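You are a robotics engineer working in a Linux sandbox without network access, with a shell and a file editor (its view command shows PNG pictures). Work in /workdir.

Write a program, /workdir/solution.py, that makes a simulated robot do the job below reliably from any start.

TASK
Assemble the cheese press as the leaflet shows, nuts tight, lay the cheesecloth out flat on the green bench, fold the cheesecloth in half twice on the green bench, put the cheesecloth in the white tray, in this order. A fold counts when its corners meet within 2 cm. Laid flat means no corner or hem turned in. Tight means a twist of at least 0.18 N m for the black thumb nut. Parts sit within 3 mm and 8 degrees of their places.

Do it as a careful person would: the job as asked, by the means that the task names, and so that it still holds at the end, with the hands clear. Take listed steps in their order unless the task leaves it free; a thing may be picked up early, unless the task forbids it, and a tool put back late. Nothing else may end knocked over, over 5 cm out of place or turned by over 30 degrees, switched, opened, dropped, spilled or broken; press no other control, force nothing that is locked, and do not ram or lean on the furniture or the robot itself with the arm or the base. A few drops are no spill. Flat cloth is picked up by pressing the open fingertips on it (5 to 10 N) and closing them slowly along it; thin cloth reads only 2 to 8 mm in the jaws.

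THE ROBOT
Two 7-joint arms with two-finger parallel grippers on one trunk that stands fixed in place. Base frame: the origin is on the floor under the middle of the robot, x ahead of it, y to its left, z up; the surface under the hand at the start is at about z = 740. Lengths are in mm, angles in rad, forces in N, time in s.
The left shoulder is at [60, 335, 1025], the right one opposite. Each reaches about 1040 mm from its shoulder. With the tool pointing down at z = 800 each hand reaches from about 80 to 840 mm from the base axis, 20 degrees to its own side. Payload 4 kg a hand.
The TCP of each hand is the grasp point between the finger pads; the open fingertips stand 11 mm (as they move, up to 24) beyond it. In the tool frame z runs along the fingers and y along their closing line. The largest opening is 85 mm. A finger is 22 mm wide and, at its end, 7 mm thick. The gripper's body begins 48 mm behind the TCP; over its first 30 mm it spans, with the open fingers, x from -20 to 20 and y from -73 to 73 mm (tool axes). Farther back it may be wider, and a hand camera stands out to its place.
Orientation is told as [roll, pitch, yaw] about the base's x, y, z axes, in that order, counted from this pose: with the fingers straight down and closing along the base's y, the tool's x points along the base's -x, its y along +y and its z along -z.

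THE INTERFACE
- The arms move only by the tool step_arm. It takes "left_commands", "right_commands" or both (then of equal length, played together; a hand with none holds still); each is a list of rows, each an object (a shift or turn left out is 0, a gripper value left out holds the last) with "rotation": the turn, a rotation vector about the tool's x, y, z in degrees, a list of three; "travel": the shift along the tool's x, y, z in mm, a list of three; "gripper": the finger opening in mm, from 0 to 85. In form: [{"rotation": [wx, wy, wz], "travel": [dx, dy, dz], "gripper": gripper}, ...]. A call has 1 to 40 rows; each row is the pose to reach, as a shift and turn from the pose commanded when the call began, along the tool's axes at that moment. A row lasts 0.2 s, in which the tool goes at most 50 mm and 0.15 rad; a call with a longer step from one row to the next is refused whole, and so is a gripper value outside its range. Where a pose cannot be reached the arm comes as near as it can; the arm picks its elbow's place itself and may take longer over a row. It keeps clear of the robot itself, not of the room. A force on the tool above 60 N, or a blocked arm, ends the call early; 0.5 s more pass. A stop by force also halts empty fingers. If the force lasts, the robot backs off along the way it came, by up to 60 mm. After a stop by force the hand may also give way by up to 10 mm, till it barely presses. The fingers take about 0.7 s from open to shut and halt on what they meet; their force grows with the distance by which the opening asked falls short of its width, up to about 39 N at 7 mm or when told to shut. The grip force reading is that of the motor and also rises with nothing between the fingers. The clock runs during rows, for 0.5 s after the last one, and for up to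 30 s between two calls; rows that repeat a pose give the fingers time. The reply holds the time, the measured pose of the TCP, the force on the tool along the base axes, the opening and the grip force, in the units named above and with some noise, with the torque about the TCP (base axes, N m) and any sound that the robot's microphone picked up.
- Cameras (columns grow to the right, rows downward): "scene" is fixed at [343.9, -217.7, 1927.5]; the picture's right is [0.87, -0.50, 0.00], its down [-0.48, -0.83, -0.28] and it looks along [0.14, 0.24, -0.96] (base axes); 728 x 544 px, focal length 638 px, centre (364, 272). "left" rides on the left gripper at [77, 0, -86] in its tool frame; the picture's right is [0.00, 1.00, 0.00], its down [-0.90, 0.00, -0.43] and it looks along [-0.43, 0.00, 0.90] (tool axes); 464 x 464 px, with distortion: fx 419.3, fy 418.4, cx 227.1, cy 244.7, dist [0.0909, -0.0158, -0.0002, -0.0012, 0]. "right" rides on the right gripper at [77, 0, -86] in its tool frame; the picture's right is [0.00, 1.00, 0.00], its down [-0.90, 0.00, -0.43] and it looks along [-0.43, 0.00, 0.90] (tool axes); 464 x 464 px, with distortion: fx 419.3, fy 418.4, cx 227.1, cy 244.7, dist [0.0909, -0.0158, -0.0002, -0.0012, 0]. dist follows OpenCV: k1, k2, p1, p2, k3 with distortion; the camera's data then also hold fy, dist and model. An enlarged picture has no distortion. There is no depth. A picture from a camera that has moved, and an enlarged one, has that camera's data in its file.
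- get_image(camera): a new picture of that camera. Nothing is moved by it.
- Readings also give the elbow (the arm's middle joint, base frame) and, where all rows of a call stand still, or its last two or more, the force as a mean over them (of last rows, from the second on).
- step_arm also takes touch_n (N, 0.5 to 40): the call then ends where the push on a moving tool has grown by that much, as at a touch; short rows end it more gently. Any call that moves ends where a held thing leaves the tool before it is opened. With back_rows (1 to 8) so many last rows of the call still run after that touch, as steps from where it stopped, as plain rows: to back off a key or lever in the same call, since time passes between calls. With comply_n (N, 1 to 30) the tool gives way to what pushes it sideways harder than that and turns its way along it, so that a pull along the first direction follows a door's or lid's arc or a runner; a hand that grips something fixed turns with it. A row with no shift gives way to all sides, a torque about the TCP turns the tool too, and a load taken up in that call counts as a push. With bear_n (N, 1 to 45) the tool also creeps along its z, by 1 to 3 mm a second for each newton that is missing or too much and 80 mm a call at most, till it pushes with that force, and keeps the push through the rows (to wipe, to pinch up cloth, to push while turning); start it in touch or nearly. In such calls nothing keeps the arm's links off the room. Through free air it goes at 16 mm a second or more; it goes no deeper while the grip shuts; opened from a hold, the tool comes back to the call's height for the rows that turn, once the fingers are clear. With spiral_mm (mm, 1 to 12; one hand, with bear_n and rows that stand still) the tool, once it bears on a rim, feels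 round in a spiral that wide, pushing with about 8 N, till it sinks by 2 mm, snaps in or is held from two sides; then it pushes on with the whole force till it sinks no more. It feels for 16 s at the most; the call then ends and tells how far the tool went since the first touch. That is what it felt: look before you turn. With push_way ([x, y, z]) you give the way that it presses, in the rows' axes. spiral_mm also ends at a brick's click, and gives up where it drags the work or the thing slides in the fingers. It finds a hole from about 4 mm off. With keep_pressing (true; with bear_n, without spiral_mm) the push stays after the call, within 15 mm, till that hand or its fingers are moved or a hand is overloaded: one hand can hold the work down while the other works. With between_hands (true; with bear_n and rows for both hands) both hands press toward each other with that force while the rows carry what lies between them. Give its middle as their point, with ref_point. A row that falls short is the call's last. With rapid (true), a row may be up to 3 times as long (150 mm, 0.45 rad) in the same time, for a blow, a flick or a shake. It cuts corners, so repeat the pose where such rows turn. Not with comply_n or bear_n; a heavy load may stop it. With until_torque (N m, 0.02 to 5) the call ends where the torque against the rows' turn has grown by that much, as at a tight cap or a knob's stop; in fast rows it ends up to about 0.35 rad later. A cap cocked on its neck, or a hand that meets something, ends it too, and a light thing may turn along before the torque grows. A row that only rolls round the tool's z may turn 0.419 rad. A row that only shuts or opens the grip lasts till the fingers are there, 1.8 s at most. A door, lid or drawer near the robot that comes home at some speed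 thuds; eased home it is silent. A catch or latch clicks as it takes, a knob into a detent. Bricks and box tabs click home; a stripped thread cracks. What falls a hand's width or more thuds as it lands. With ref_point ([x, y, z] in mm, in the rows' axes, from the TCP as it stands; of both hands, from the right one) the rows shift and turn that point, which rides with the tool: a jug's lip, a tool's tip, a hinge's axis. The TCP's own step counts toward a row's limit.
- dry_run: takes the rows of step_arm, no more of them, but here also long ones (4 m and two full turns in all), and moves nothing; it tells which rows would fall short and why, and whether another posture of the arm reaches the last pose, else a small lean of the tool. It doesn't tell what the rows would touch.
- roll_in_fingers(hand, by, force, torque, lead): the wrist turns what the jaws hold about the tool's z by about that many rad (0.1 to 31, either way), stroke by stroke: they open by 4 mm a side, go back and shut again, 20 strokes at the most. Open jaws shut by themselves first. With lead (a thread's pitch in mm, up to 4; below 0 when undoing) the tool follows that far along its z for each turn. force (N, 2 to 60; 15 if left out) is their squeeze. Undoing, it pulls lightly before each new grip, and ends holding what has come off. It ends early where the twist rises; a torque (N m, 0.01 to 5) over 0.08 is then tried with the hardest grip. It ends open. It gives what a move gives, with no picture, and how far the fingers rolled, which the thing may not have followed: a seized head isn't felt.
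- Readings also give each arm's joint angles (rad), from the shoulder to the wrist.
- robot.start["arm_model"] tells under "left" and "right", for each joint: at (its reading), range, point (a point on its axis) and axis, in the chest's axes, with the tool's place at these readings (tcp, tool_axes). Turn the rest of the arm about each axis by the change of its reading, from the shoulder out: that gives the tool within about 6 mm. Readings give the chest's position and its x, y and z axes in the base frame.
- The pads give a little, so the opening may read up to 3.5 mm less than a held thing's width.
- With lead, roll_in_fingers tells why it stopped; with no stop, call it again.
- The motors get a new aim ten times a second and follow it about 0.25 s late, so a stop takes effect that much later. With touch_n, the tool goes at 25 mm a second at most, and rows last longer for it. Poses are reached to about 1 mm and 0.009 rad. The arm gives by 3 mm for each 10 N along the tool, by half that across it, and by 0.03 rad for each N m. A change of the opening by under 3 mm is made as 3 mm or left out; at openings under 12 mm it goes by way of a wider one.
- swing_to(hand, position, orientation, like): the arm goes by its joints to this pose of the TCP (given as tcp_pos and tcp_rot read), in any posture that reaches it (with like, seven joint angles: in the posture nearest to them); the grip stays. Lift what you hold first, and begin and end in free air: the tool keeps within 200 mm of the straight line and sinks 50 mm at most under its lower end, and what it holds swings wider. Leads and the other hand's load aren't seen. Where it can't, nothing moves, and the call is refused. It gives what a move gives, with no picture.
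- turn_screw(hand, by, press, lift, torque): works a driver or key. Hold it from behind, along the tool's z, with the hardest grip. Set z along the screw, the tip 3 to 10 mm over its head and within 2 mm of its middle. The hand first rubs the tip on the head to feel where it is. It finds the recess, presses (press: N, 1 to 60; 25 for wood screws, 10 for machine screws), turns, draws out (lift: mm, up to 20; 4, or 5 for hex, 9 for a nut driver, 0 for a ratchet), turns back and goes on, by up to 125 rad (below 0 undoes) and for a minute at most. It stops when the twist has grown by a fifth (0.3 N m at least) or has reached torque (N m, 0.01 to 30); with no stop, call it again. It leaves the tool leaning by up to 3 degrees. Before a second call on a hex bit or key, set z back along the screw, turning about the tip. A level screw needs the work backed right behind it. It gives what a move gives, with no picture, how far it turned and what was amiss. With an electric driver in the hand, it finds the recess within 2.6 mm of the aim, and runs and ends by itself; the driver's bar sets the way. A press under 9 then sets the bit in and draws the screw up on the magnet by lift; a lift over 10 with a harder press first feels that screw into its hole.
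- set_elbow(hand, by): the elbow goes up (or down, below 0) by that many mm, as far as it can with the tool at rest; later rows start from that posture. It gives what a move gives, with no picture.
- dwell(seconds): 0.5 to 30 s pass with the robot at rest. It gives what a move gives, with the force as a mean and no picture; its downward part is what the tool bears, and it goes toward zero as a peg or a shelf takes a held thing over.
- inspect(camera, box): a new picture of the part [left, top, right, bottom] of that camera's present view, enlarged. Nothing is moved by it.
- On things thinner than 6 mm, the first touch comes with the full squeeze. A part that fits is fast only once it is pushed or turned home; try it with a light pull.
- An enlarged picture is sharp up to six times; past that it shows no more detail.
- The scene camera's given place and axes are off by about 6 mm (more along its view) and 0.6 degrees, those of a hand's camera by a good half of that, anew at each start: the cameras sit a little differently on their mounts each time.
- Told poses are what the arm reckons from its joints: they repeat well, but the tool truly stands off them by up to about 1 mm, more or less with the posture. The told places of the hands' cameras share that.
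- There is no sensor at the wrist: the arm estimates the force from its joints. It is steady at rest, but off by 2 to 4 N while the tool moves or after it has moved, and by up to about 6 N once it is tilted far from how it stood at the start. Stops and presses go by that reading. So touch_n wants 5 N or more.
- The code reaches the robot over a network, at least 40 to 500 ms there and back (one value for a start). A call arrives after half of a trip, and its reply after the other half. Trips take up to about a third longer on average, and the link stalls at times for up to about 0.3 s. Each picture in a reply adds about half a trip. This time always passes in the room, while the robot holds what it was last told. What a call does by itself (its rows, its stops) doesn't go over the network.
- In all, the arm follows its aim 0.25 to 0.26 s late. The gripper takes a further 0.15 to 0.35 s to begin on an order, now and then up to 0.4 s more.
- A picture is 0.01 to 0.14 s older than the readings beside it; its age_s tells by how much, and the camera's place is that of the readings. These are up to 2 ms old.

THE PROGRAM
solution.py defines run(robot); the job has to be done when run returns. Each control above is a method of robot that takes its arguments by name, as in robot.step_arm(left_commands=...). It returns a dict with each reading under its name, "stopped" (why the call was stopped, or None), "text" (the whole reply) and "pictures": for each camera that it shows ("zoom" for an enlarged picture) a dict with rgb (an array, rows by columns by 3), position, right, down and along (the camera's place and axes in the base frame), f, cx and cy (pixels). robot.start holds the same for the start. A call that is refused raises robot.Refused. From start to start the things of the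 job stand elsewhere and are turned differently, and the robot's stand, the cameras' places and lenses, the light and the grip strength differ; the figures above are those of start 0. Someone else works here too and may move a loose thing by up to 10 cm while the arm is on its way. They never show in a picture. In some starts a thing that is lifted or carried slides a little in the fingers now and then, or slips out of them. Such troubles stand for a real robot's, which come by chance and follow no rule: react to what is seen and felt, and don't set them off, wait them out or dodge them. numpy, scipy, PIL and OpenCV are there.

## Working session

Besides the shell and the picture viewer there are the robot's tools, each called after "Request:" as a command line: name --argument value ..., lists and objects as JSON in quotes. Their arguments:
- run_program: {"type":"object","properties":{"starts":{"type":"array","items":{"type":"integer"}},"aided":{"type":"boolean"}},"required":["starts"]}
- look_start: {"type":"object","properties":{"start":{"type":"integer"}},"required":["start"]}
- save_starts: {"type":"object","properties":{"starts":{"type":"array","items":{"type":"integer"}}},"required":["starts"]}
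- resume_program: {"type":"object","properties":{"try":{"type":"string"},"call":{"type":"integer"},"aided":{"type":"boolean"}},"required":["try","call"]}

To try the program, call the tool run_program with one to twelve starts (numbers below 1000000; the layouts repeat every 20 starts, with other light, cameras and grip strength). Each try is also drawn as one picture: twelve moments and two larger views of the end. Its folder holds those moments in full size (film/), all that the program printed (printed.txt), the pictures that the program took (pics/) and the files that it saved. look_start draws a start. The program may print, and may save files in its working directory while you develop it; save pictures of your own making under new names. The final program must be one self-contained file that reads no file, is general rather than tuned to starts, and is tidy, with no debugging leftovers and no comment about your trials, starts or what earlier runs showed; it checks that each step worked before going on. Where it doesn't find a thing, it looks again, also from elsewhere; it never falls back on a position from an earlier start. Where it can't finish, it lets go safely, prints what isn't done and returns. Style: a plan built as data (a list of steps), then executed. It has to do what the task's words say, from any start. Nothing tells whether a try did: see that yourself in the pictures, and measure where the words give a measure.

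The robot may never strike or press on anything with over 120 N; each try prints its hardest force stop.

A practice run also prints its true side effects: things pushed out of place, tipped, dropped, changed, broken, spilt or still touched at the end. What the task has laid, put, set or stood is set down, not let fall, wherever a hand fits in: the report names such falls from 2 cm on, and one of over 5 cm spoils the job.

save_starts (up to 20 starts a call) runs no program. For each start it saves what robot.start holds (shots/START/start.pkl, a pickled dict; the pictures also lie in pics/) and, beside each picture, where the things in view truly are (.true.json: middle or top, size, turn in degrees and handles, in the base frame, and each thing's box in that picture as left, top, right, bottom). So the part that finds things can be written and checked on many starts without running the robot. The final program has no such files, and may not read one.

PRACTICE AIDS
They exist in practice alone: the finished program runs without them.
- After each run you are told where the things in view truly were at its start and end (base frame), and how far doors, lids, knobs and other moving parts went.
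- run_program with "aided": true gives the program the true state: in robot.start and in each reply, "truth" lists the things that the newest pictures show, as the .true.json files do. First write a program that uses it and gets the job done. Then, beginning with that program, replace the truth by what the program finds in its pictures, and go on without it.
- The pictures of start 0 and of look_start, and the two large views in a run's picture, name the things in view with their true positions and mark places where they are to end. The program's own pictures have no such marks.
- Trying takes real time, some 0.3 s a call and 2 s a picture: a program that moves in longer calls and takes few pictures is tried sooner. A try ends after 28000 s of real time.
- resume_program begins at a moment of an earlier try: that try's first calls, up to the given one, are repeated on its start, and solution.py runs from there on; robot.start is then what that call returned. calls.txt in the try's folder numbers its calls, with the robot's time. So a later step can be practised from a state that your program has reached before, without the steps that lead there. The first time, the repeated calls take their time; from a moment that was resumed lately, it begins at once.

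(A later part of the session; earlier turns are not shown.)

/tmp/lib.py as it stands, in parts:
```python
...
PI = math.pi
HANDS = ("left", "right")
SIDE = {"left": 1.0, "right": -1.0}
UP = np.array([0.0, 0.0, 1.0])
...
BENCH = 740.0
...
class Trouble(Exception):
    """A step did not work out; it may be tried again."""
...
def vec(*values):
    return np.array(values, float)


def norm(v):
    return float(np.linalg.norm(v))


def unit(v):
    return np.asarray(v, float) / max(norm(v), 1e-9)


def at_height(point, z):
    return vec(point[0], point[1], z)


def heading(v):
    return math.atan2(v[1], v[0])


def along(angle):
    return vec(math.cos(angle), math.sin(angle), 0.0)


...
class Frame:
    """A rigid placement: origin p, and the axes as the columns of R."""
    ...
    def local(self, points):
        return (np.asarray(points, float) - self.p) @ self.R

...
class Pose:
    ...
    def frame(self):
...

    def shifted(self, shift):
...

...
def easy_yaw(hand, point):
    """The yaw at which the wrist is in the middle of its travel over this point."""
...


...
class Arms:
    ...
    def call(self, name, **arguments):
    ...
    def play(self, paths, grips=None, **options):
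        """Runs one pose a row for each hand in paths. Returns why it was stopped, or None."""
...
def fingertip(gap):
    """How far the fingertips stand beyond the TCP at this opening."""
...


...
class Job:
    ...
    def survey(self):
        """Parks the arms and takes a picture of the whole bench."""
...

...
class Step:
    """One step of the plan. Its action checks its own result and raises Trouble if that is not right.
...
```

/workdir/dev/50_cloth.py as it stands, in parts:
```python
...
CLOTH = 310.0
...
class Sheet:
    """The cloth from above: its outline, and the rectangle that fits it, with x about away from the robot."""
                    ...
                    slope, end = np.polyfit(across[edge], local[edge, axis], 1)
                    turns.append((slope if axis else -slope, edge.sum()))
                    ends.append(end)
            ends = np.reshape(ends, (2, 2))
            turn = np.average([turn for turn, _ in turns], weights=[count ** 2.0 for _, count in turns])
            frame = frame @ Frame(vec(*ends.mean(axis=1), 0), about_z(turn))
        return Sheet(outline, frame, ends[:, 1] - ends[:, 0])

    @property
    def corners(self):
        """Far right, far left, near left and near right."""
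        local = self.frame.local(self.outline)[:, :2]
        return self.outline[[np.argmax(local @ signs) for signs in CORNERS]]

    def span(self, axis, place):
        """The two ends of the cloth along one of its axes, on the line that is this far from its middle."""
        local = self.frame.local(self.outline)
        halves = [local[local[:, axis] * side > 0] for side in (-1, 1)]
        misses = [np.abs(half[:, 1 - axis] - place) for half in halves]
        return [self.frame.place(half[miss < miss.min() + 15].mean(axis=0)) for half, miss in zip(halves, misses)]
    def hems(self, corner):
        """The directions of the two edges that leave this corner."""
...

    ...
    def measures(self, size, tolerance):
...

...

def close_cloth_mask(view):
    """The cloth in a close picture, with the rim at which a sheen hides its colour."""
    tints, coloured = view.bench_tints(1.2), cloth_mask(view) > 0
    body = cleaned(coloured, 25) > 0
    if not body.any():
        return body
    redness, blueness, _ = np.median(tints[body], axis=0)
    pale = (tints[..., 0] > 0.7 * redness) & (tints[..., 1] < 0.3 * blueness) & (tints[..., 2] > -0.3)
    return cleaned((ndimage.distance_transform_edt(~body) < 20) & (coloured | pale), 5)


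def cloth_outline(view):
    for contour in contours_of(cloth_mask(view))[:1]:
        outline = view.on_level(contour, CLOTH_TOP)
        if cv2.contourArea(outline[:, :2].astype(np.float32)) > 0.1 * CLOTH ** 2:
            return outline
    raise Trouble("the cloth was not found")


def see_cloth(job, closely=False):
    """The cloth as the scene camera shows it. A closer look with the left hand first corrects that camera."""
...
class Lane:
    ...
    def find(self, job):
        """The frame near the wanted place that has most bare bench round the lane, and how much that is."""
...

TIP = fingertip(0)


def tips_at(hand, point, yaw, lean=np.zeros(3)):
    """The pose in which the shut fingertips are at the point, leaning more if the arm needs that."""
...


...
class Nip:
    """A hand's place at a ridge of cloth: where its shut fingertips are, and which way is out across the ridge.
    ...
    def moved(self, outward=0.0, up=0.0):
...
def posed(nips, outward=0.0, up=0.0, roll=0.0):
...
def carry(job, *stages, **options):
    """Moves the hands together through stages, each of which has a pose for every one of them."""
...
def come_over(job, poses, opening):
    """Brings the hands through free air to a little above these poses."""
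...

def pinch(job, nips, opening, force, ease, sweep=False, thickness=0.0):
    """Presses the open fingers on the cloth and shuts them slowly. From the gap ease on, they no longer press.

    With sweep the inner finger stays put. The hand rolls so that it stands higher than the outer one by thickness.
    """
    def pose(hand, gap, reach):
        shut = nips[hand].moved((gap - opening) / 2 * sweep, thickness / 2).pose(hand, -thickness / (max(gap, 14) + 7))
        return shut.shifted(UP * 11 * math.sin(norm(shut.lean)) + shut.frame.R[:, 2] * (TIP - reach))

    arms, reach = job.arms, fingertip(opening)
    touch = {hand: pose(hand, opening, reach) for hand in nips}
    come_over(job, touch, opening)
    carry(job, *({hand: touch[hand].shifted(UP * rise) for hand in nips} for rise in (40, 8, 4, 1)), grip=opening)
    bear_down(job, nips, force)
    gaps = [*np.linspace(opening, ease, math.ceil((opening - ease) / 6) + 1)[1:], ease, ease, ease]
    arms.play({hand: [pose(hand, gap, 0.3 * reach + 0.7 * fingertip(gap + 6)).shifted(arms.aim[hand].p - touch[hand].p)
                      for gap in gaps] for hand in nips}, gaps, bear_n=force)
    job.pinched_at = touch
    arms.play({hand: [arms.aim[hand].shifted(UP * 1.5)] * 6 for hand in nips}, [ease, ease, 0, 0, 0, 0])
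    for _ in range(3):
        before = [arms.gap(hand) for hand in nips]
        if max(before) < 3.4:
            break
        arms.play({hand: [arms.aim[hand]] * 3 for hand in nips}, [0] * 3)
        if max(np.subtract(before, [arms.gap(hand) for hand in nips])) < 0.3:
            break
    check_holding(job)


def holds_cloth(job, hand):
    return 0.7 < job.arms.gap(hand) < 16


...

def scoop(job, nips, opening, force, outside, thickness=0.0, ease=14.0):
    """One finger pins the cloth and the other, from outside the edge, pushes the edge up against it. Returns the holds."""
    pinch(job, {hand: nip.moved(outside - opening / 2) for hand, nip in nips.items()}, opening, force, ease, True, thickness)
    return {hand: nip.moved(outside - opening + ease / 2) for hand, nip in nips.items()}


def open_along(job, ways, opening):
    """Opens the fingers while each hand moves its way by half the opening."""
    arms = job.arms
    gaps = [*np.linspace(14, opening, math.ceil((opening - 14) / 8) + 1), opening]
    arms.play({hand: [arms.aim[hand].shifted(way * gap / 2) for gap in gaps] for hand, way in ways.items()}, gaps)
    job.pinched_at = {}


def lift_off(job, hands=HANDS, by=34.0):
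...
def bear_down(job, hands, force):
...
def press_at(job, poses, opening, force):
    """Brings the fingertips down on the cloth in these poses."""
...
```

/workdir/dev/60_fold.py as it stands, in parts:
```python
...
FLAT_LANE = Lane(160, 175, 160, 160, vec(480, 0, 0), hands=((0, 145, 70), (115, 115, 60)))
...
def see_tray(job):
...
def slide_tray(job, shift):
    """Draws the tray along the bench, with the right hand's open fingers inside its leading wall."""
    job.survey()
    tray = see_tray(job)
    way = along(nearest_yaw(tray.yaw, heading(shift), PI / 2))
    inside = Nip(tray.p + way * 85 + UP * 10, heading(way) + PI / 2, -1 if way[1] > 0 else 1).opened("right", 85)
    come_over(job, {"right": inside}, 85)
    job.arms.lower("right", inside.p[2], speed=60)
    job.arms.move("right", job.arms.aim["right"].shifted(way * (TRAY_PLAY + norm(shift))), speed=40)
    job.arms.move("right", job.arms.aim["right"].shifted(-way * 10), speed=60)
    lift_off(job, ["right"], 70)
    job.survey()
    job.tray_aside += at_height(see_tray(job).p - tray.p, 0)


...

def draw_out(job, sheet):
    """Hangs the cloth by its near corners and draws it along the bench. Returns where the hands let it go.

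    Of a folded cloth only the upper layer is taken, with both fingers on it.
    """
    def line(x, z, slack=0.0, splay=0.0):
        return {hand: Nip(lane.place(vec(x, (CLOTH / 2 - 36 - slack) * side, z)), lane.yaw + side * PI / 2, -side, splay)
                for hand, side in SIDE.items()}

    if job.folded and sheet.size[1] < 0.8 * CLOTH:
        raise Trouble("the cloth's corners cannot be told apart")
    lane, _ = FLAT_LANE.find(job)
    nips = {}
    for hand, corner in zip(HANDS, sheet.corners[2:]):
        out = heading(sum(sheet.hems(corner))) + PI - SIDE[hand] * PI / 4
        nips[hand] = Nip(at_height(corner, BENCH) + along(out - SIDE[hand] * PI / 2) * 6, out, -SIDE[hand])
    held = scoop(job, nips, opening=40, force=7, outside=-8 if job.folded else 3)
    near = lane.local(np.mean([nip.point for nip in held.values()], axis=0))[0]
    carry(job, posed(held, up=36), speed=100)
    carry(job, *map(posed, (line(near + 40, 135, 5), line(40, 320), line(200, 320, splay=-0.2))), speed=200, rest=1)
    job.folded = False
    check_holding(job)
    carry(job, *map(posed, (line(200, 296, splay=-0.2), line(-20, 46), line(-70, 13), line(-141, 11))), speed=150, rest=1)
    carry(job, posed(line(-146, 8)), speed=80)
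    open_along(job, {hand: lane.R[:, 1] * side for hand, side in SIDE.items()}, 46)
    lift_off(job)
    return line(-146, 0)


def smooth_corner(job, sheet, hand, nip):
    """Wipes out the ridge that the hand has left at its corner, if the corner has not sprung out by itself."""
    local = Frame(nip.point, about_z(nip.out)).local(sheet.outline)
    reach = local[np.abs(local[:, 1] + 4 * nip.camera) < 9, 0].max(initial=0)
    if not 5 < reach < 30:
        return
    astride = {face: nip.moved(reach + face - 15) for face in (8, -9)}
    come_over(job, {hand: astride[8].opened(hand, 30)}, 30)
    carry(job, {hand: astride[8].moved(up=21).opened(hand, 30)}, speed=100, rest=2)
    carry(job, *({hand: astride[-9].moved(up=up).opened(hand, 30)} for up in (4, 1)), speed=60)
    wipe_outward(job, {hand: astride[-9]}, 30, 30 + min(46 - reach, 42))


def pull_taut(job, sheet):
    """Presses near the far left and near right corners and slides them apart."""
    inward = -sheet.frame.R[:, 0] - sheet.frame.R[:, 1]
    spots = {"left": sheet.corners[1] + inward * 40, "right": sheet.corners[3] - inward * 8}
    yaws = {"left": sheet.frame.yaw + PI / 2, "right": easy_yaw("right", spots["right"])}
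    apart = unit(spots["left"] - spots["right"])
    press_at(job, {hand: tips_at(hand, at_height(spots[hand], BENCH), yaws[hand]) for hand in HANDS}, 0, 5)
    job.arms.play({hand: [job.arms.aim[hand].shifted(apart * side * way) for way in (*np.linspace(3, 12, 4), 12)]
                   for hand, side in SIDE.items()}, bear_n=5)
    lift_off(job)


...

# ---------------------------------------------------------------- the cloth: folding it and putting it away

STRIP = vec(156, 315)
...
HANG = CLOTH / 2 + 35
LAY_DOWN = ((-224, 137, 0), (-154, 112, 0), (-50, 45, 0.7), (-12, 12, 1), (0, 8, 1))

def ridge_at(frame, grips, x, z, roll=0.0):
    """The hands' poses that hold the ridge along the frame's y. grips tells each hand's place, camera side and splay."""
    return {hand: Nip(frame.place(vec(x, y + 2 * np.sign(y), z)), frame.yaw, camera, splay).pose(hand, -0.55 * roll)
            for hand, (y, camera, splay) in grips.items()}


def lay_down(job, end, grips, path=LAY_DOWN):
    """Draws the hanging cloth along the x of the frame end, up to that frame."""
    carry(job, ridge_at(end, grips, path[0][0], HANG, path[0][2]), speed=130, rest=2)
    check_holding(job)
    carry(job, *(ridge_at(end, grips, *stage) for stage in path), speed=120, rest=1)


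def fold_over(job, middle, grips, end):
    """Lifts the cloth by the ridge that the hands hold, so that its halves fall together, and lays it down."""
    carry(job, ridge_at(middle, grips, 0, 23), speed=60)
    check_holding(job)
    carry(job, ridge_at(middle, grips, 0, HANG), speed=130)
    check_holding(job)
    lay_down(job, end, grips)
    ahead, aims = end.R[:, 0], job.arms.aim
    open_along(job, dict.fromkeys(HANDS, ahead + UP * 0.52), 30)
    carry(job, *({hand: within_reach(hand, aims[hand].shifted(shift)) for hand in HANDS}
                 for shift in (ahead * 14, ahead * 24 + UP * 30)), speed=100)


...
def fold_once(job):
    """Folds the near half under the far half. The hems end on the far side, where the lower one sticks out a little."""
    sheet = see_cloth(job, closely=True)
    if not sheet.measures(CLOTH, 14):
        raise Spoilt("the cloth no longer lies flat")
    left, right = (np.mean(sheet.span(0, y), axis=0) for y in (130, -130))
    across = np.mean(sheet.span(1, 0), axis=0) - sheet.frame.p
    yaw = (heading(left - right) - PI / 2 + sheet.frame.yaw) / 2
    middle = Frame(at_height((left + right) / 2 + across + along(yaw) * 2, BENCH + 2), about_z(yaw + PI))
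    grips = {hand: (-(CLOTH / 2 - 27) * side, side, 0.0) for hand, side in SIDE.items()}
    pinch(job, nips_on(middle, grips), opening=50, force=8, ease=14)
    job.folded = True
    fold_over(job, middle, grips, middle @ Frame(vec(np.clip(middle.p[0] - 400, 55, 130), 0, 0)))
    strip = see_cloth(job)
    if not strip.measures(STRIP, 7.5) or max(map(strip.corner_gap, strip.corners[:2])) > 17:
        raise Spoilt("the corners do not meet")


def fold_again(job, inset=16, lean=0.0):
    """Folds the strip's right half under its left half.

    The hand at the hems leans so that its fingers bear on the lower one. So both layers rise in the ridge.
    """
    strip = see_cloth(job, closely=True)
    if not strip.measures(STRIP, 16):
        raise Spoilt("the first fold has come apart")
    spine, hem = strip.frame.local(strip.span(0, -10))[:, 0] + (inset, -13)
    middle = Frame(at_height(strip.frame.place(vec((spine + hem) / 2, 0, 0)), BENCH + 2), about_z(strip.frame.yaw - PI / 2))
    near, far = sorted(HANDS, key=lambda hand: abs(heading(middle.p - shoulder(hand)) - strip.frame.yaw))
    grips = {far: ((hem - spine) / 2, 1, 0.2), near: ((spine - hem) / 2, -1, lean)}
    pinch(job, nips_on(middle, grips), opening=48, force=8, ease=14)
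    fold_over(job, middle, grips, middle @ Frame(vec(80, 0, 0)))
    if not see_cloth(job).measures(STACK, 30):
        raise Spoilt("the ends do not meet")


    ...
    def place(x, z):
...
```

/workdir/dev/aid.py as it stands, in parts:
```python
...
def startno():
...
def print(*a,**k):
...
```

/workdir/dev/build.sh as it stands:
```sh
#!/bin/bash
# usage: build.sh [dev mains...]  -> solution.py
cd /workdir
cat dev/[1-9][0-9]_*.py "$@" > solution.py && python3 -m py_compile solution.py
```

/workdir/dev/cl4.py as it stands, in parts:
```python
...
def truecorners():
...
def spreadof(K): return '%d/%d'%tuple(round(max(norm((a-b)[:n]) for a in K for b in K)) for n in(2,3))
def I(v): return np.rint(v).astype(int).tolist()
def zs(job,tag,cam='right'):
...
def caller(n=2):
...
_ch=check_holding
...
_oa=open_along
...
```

```bash
cd /workdir && python3 - <<'E'
s=open('dev/50_cloth.py').read()
a=s.index('def pinch('); b=s.index('def holds_cloth(')
s=s[:a]+'''def gather(job, nips, opening, force, sweep, thickness):
    """Presses the open fingers on the cloth and shuts them slowly. For the last of the way, they no longer press.

    With sweep the inner finger stays put. The hand rolls so that it stands higher than the outer one by thickness.
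    """
    def pose(hand, gap, reach):
        shut = nips[hand].moved((gap - opening) / 2 * sweep, thickness / 2).pose(hand, -thickness / (gap + 7))
        return shut.shifted(UP * 11 * math.sin(norm(shut.lean)) + shut.frame.R[:, 2] * (TIP - reach))

    arms, reach = job.arms, fingertip(opening)
    touch = {hand: pose(hand, opening, reach) for hand in nips}
    come_over(job, touch, opening)
    carry(job, *({hand: touch[hand].shifted(UP * rise) for hand in nips} for rise in (40, 8, 4, 1)), grip=opening)
    bear_down(job, nips, force)
    gaps = [*np.linspace(opening, EASE, math.ceil((opening - EASE) / 6) + 1)[1:], EASE, EASE, EASE]
    arms.play({hand: [pose(hand, gap, 0.3 * reach + 0.7 * fingertip(gap + 6)).shifted(arms.aim[hand].p - touch[hand].p)
                      for gap in gaps] for hand in nips}, gaps, bear_n=force)
    job.pinched_at.update(touch)
    arms.play({hand: [arms.aim[hand].shifted(UP * 1.5)] * 6 for hand in nips}, [EASE, EASE, 0, 0, 0, 0])


def pinch(job, nips, opening, force, sweep=False, thickness=0.0):
    """Takes up a ridge of cloth in each hand. A hand that stays empty tries again, while the other holds on."""
    for deeper in (0.0, 1.2, 2.0):
        gather(job, nips, opening, force, sweep, thickness + deeper * sweep)
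        nips = {hand: nip for hand, nip in nips.items() if not holds_cloth(job, hand)}
        if not nips:
            break
        lift_off(job, nips)
    check_holding(job)


'''+s[b:]
s=s.replace('''def scoop(job, nips, opening, force, outside, thickness=0.0, ease=14.0):''','''def scoop(job, nips, opening, force, outside, thickness=0.0):''')
s=s.replace("opening, force, ease, True, thickness)\n    return {hand: nip.moved(outside - opening + ease / 2)","opening, force, True, thickness)\n    return {hand: nip.moved(outside - opening + EASE / 2)")
s=s.replace("TIP = fingertip(0)\n","TIP = fingertip(0)\nEASE = 14.0\n")
s=s.replace("np.linspace(14, opening, math.ceil((opening - 14) / 8) + 1)","np.linspace(EASE, opening, math.ceil((opening - EASE) / 8) + 1)")
a=s.index('def close_cloth_mask('); b=s.index('def cloth_outline(')
s=s[:a]+s[b:]
s=s.replace('''    @property
    def lies_flat(self):
        return self.measures(CLOTH, 12) and all(np.dot(*self.hems(corner)) > -0.42 for corner in self.corners)
''','''    def apart(self, first, second):
        """The distance between two of its corners."""
        return norm(self.corners[first] - self.corners[second])

    def lies_flat(self, tolerance):
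        dent = (self.size / 2 - np.abs(self.frame.local(self.outline)[:, :2])).min(axis=1).max()
        return (np.all(self.size > CLOTH - tolerance) and dent < tolerance + 11
                and min(self.apart(0, 2), self.apart(1, 3)) > CLOTH * math.sqrt(2) - 2 * tolerance - 5
                and all(np.dot(*self.hems(corner)) > -0.42 for corner in self.corners))
''')
open('dev/50_cloth.py','w').write(s)

s=open('dev/60_fold.py').read()
a=s.index('def draw_out('); b=s.index('def smooth_corner(')
s=s[:a]+'''def draw_out(job, sheet, way=1, outside=3, inset=6):
    """Hangs the cloth by two corners and draws it along the bench. Returns where the hands let it go.

    With way 1 it takes the near corners and comes toward the robot; with -1 it takes the far ones and goes away.
    """
    def line(x, z, slack=0.0, splay=0.0):
        return {hand: Nip(lane.place(vec(x * way, (CLOTH / 2 - 39 + outside - slack) * side, z)),
                          lane.yaw + side * PI / 2, -side, splay * way) for hand, side in SIDE.items()}

    corners = sheet.corners[[2, 3] if way > 0 else [1, 0]]
    if norm(corners[0] - corners[1]) < (180 if way > 0 else 250):
        raise Trouble("the cloth's corners cannot be told apart")
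    lane, _ = FLAT_LANE.find(job)
    nips = {}
    for (hand, side), corner in zip(SIDE.items(), corners):
        out = heading(sum(sheet.hems(corner))) + PI - way * side * PI / 4
        nips[hand] = Nip(at_height(corner, BENCH) + along(out - side * PI / 2) * inset * way, out, -side)
    held = scoop(job, nips, opening=40, force=7, outside=outside)
    start = way * lane.local(np.mean([nip.point for nip in held.values()], axis=0))[0]
    carry(job, posed(held, up=36), speed=100)
    check_holding(job)
    carry(job, *map(posed, (line(start + 40, 135, 5), line(40, 320), line(200, 320, splay=-0.2))), speed=200, rest=1)
    job.folded = False
    check_holding(job)
    carry(job, *map(posed, (line(200, 296, splay=-0.2), line(-20, 46), line(-70, 13), line(-141, 11))), speed=150, rest=1)
    carry(job, posed(line(-146, 8)), speed=80)
    open_along(job, {hand: lane.R[:, 1] * side for hand, side in SIDE.items()}, 46)
    lift_off(job)
    return line(-146, 0)


'''+s[b:]
a=s.index('def pull_taut('); b=s.index('# ---------------------------------------------------------------- the cloth: folding')
s=s[:a]+'''def pull_taut(job, sheet, hand):
    """Presses at the near corner on this hand's side and inside the opposite one, and slides them apart."""
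    other, (near, far) = ("left", (3, 1)) if hand == "right" else ("right", (2, 0))
    outward = unit(sheet.corners[near] - sheet.corners[far])
    spots = {hand: sheet.corners[near] - outward * 11, other: sheet.corners[far] + outward * 57}
    yaws = {hand: easy_yaw(hand, spots[hand]), other: sheet.frame.yaw + PI + SIDE[hand] * PI / 2}
    press_at(job, {each: tips_at(each, at_height(spots[each], BENCH), yaws[each]) for each in HANDS}, 0, 5)
    length = np.clip((CLOTH * math.sqrt(2) - sheet.apart(near, far)) / 2 + 4, 12, 20)
    slides = [outward * way for way in (*np.arange(3, length, 3), length, length)]
    job.arms.play({each: [job.arms.aim[each].shifted(slide if each == hand else -slide) for slide in slides]
                   for each in HANDS}, bear_n=5)
    lift_off(job)


def lay_flat(job):
    """Spreads the cloth and smooths it. A fold that has gone wrong is first opened by its upper layer."""
    if job.folded:
        draw_out(job, see_cloth(job, closely=True), way=-1, outside=-12, inset=14)
    ends = draw_out(job, see_cloth(job, closely=True))
    smooth_corner(job, see_cloth(job), "right", ends["right"])
    sheet = see_cloth(job)
    for hand in ("right", "left", "right"):
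        pull_taut(job, sheet, hand)
        sheet = see_cloth(job)
        if sheet.lies_flat(4):
            return
    if not sheet.lies_flat(9):
        raise Trouble("the cloth does not lie flat")


'''+s[b:]
s=s.replace('''def ridge_at(frame, grips, x, z, roll=0.0):''','''def ridge_at(frame, grips, x, z, roll=0.0, aside=0.0):''').replace("vec(x, y + 2 * np.sign(y), z)","vec(x, y + 2 * np.sign(y) + aside, z)")
s=s.replace("carry(job, ridge_at(end, grips, path[0][0], HANG, path[0][2]), speed=130, rest=2)","carry(job, ridge_at(end, grips, path[0][0], HANG, *path[0][2:]), speed=130, rest=2)")
s=s.replace('''    carry(job, ridge_at(middle, grips, 0, 23), speed=60)
    check_holding(job)
    carry(job, ridge_at(middle, grips, 0, HANG), speed=130)
''','''    carry(job, ridge_at(middle, grips, 0, 23), ridge_at(middle, grips, 0, HANG), speed=130)
''')
s=s.replace('''opening=50, force=8, ease=14)
    job.folded = True
    fold_over(job, middle, grips, middle @ Frame(vec(np.clip(middle.p[0] - 400, 55, 130), 0, 0)))
    strip = see_cloth(job)
    if not strip.measures(STRIP, 7.5) or max(map(strip.corner_gap, strip.corners[:2])) > 17:
''','''opening=50, force=8)
    fold_over(job, middle, grips, middle @ Frame(vec(np.clip(middle.p[0] - 400, 55, 130), 0, 0)))
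    job.folded = True
    strip = see_cloth(job)
    ends = max(strip.apart(0, 3), strip.apart(1, 2))
    if not strip.measures(STRIP, 7.5) or ends > STRIP[0] + 12 or max(map(strip.corner_gap, strip.corners[:2])) > 17:
''')
s=s.replace("def fold_again(job, inset=16, lean=0.0):","def fold_again(job, inset=5, lean=0.15):").replace("opening=48, force=8, ease=14)","opening=48, force=8)")
s=s.replace('''    tray = see_tray(job)
    spine = Nip(''','''    tray = see_tray(job)
    if stack.size.max() > 0.75 * CLOTH:
        raise Trouble("the cloth has come unfolded")
    spine = Nip(''')
open('dev/60_fold.py','w').write(s)
E
cat > dev/main_h4.py <<'E'
N=startno()
PRESS=N in(205,219)
PATHS={'A':LAY_DOWN,
 'E':((-235,160,1,-45),(-190,135,1,-45),(-150,100,1,-45),(-95,42,1,-40),(-60,14,1,-30),(0,8,1,0)),
 'F':((-224,137,0,-25),(-154,112,0,-25),(-50,45,0.7,-25),(-16,12,1,-25),(-6,8,1,-25),(0,8,1,0)),
 'G':LAY_DOWN}
ORDER=('AEFG','EFGA','FGAE','GAEF')[N%4]
def check_holding(job):
    if caller() in('pinch',) or caller()=='fold_over': print(' g',*[job.arms.gap(h) for h in job.pinched_at])
    _ch(job)
_ga=gather
def gather(job,nips,*a):
    _ga(job,nips,*a)
    if not all(holds_cloth(job,h) for h in nips): print(' MISS',[h for h in nips if not holds_cloth(job,h)])
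_pt=pull_taut
def pull_taut(job,sheet,hand):
    print(' pull',hand[0],I(sheet.size),I([sheet.apart(0,2),sheet.apart(1,3)])); _pt(job,sheet,hand)
_ld=lay_down
def lay_down(job,end,grips):
    if caller(3)!='fold_again': return _ld(job,end,grips)
    cam=[h for h in grips if grips[h][1]==1][0]; print(' far',cam); zs(job,'hang',cam)
    for i,p in enumerate(ORDER):
        g={h:(y,c,0.0) for h,(y,c,s) in grips.items()} if p=='G' else grips
        if i: carry(job,ridge_at(end,g,-60,90,0.5),speed=130)
        _ld(job,end,g,PATHS[p])
        r=job.arms.call('get_image',camera='scene'); D=end.local(truecorners())
        print(' ',p,spreadof(D),'x',I(D[:,0]+140),'y',I(D[:,1]-grips[cam][0]))
def open_along(job,*a): _oa(job,*a)
_att2=attempt
def attempt(job,name,action,*a):
    t=job.arms.reading['time_s']
    if not PRESS and name.startswith('lay') and t>290: print('TIME CAP'); return Trouble('cap')
    r=_att2(job,name,action,*a)
    if PRESS: print(name[:14],round(job.arms.reading['time_s']))
    return r
if PRESS:
    PLAN[0].action=find_base
    _tn=turn_nut
    def turn_nut(job,x):
        r=_tn(job,x); print(' nut',x,round(job.wound[x],1),r,round(job.arms.reading['time_s'])); return r
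    PLAN=PLAN[:9]+[Step('look',lambda job:see_cloth(job,True))]
else:
    PLAN[10].tries=2; PLAN[11].tries=2; PLAN[13].tries=2; PLAN[9].tries=3
    if 'mock' in os.getcwd():
        Sheet.measures=lambda *a:True; Sheet.lies_flat=lambda s,t:t>5; Sheet.corner_gap=lambda *a:0; Sheet.apart=lambda *a:160
        PLAN[8].action=lambda job:(job.survey(),setattr(job,'folded',True))
    PLAN=PLAN[:1]+PLAN[8:]
E
sed -n '1,4p' dev/quick.py > dev/quick2.py; cat dev/quick2.py; dev/build.sh dev/aid.py dev/cl4.py dev/quick2.py dev/main_h4.py && python3 dev/mock.py 24 2>&1 | tail -5; cut -c1-150 /tmp/mock_start24/log.txt | head -50; cat dev/mock.py | head -45
```

```text
def _fb(job):
    if 'mock' in os.getcwd(): job.base=Frame(vec(600,280,740)); return
    job.survey(); b=thing(LAST[0],'cheese press base')[0]
    job.base=Frame(at_height(b['centre'],BENCH),about_z(math.radians(b['yaw'])))
24 calls 31 Not done: lay the cloth out flat; fold the cloth in half; fold the cloth in half again; put the tray
  #1 get_image: 
  #2 swing_to: 
  #3 swing_to: 
  #4 get_image: 
  #5 step_arm: 
  #6 get_image: 
  #7 step_arm: 
  #8 get_image: 
  #9 step_arm: 
  #10 get_image: 
  #11 step_arm: 
  #12 swing_to: 
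  #13 get_image: 
  #14 get_image: 
  #15 inspect: 
  #16 swing_to: 
  #17 step_arm: 
  #18 get_image: 
  #19 swing_to: 
lay the cloth out flat: the cloth's corners cannot be told apart
  #20 get_image: 
  #21 inspect: 
  #22 swing_to: 
  #23 step_arm: 
  #24 get_image: 
  #25 swing_to: 
lay the cloth out flat: the cloth's corners cannot be told apart
  #26 get_image: 
  #27 inspect: 
  #28 swing_to: 
  #29 step_arm: 
  #30 get_image: 
  #31 swing_to: 
lay the cloth out flat: the cloth's corners cannot be told apart
Not done: lay the cloth out flat; fold the cloth in half; fold the cloth in half again; put the tray back in its place; put the cloth in the tray
import pickle,json,glob,sys,os,runpy,copy,numpy as np
from scipy.spatial.transform import Rotation as Rt
FD=np.diag([-1.,1,-1])
class Robot:
    class Refused(Exception): pass
    def __init__(s,n):
        s.start=pickle.load(open(f'/workdir/shots/{n}/start.pkl','rb'))
        T=json.load(open(sorted(glob.glob(f'/workdir/shots/{n}/pics/*scene*.true.json'))[0])); s.start['truth']=T if isinstance(T,list) else T['things']
        s.r={k:v for k,v in s.start.items() if k!='pictures'}; s.r['text']=''; s.r['stopped']=None; s.n=0
    def rep(s,**p): s.n+=1; return {**copy.deepcopy({k:v for k,v in s.r.items() if k!='arm_model'}),'pictures':p}
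    def step_arm(s,**k):
        for h in('left','right'):
            R=k.get(h+'_commands')
            if not R: continue
            assert len(R)<=40
            p=np.array(s.r[h+'_tcp_pos']); M=Rt.from_euler('xyz',s.r[h+'_tcp_rot']).as_matrix()@FD; lt=np.zeros(3); lr=Rt.identity()
            for r in R:
                t=np.array(r['travel']); q=Rt.from_rotvec(np.radians(r['rotation']))
                if np.linalg.norm(t-lt)>50.01 or (q*lr.inv()).magnitude()>.4191 or np.linalg.norm((q*lr.inv()).as_rotvec()[:2])>.1501: print('LONG ROW',h,t-lt,(q*lr.inv()).magnitude())
                lt,lr=t,q
                if 'gripper' in r: assert 0<=r['gripper']<=85; s.r[h+'_finger_gap']=max(3,r['gripper'])
            s.r[h+'_tcp_pos']=(p+M@lt).tolist(); s.r[h+'_tcp_rot']=Rt.from_matrix(M@lr.as_matrix()@FD).as_euler('xyz').tolist(); s.j(h)
        return s.rep()
    def j(s,h):
        sd=1 if h=='left' else -1; p=s.r[h+'_tcp_pos']; y=s.r[h+'_tcp_rot'][2]-np.pi-np.arctan2(p[1]-335*sd,p[0]-60)
        s.r[h+'_joint angles']=[0,.5,0,1.4,0,1.3,-sd*((y+np.pi)%(2*np.pi)-np.pi)]
    def swing_to(s,hand,position,orientation,like=None):
        s.r[hand+'_tcp_pos']=position; s.r[hand+'_tcp_rot']=orientation; s.j(hand); return s.rep()
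    def get_image(s,camera): return s.rep(**{camera:s.start['pictures']['scene']})
    def inspect(s,camera,box): return s.rep(zoom=s.start['pictures'][camera])
    def __getattr__(s,n): return lambda **k:s.rep()
for a in sys.argv[1:]:
    d=f'/tmp/mock_start{a}'; os.system(f'rm -rf {d}; mkdir {d}'); os.chdir(d); R=Robot(2)
    runpy.run_path('/workdir/solution.py')['run'](R)
    L=open('log.txt').read().strip().split('\n') if os.path.exists('log.txt') else ['']
    print(a,'calls',R.n,L[-1][:100])
```

```bash
cd /workdir && sed -n '1,5p' dev/quick.py > dev/quick2.py; dev/build.sh dev/aid.py dev/cl4.py dev/quick2.py dev/main_h4.py && sed -i 's/(180 if way > 0 else 250)/(100 if way > 0 else 100)/' solution.py && python3 dev/mock.py 24 2>&1 | tail -5; grep -v ': $' /tmp/mock_start24/log.txt | cut -c1-120 | head -40; dev/build.sh dev/aid.py dev/cl4.py dev/quick2.py dev/main_h4.py; grep -c "180 if way" solution.py
```

```text
24 calls 152 Not done: put the cloth in the tray
 L [480, 20] 0 -10
 g 3.0 3.0
 L [480, 20] 0 -10
 g 3.0 3.0
 pull r [245, 206] [160, 160]
 pull l [245, 206] [160, 160]
 pull r [245, 206] [160, 160]
F0 [245, 206] K [132, -115] [143, 71] [-149, 79] [-113, -138] 0.57
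 g 3.0 3.0
 g 3.0 3.0
F1 [245, 206] miss [245, 23, 0] [292, -8, 0] gap [0, 0]
 g 3.0 3.0
 g 3.0 3.0
 far right
  A 342/342 x [175, -11, -19, 198] y [12, 23, -269, -233]
  E 342/342 x [175, -11, -19, 198] y [12, 23, -269, -233]
  F 342/342 x [175, -11, -19, 198] y [12, 23, -269, -233]
  G 342/342 x [175, -11, -19, 198] y [12, 23, -269, -233]
F2 [245, 206] SPREAD 342/342 x [129, 140, -153, -116] y [-89, 96, 105, -112] z [1, 1, 1, 1]
put the cloth in the tray: the cloth has come unfolded
put the cloth in the tray: the cloth has come unfolded
Not done: put the cloth in the tray
1
```

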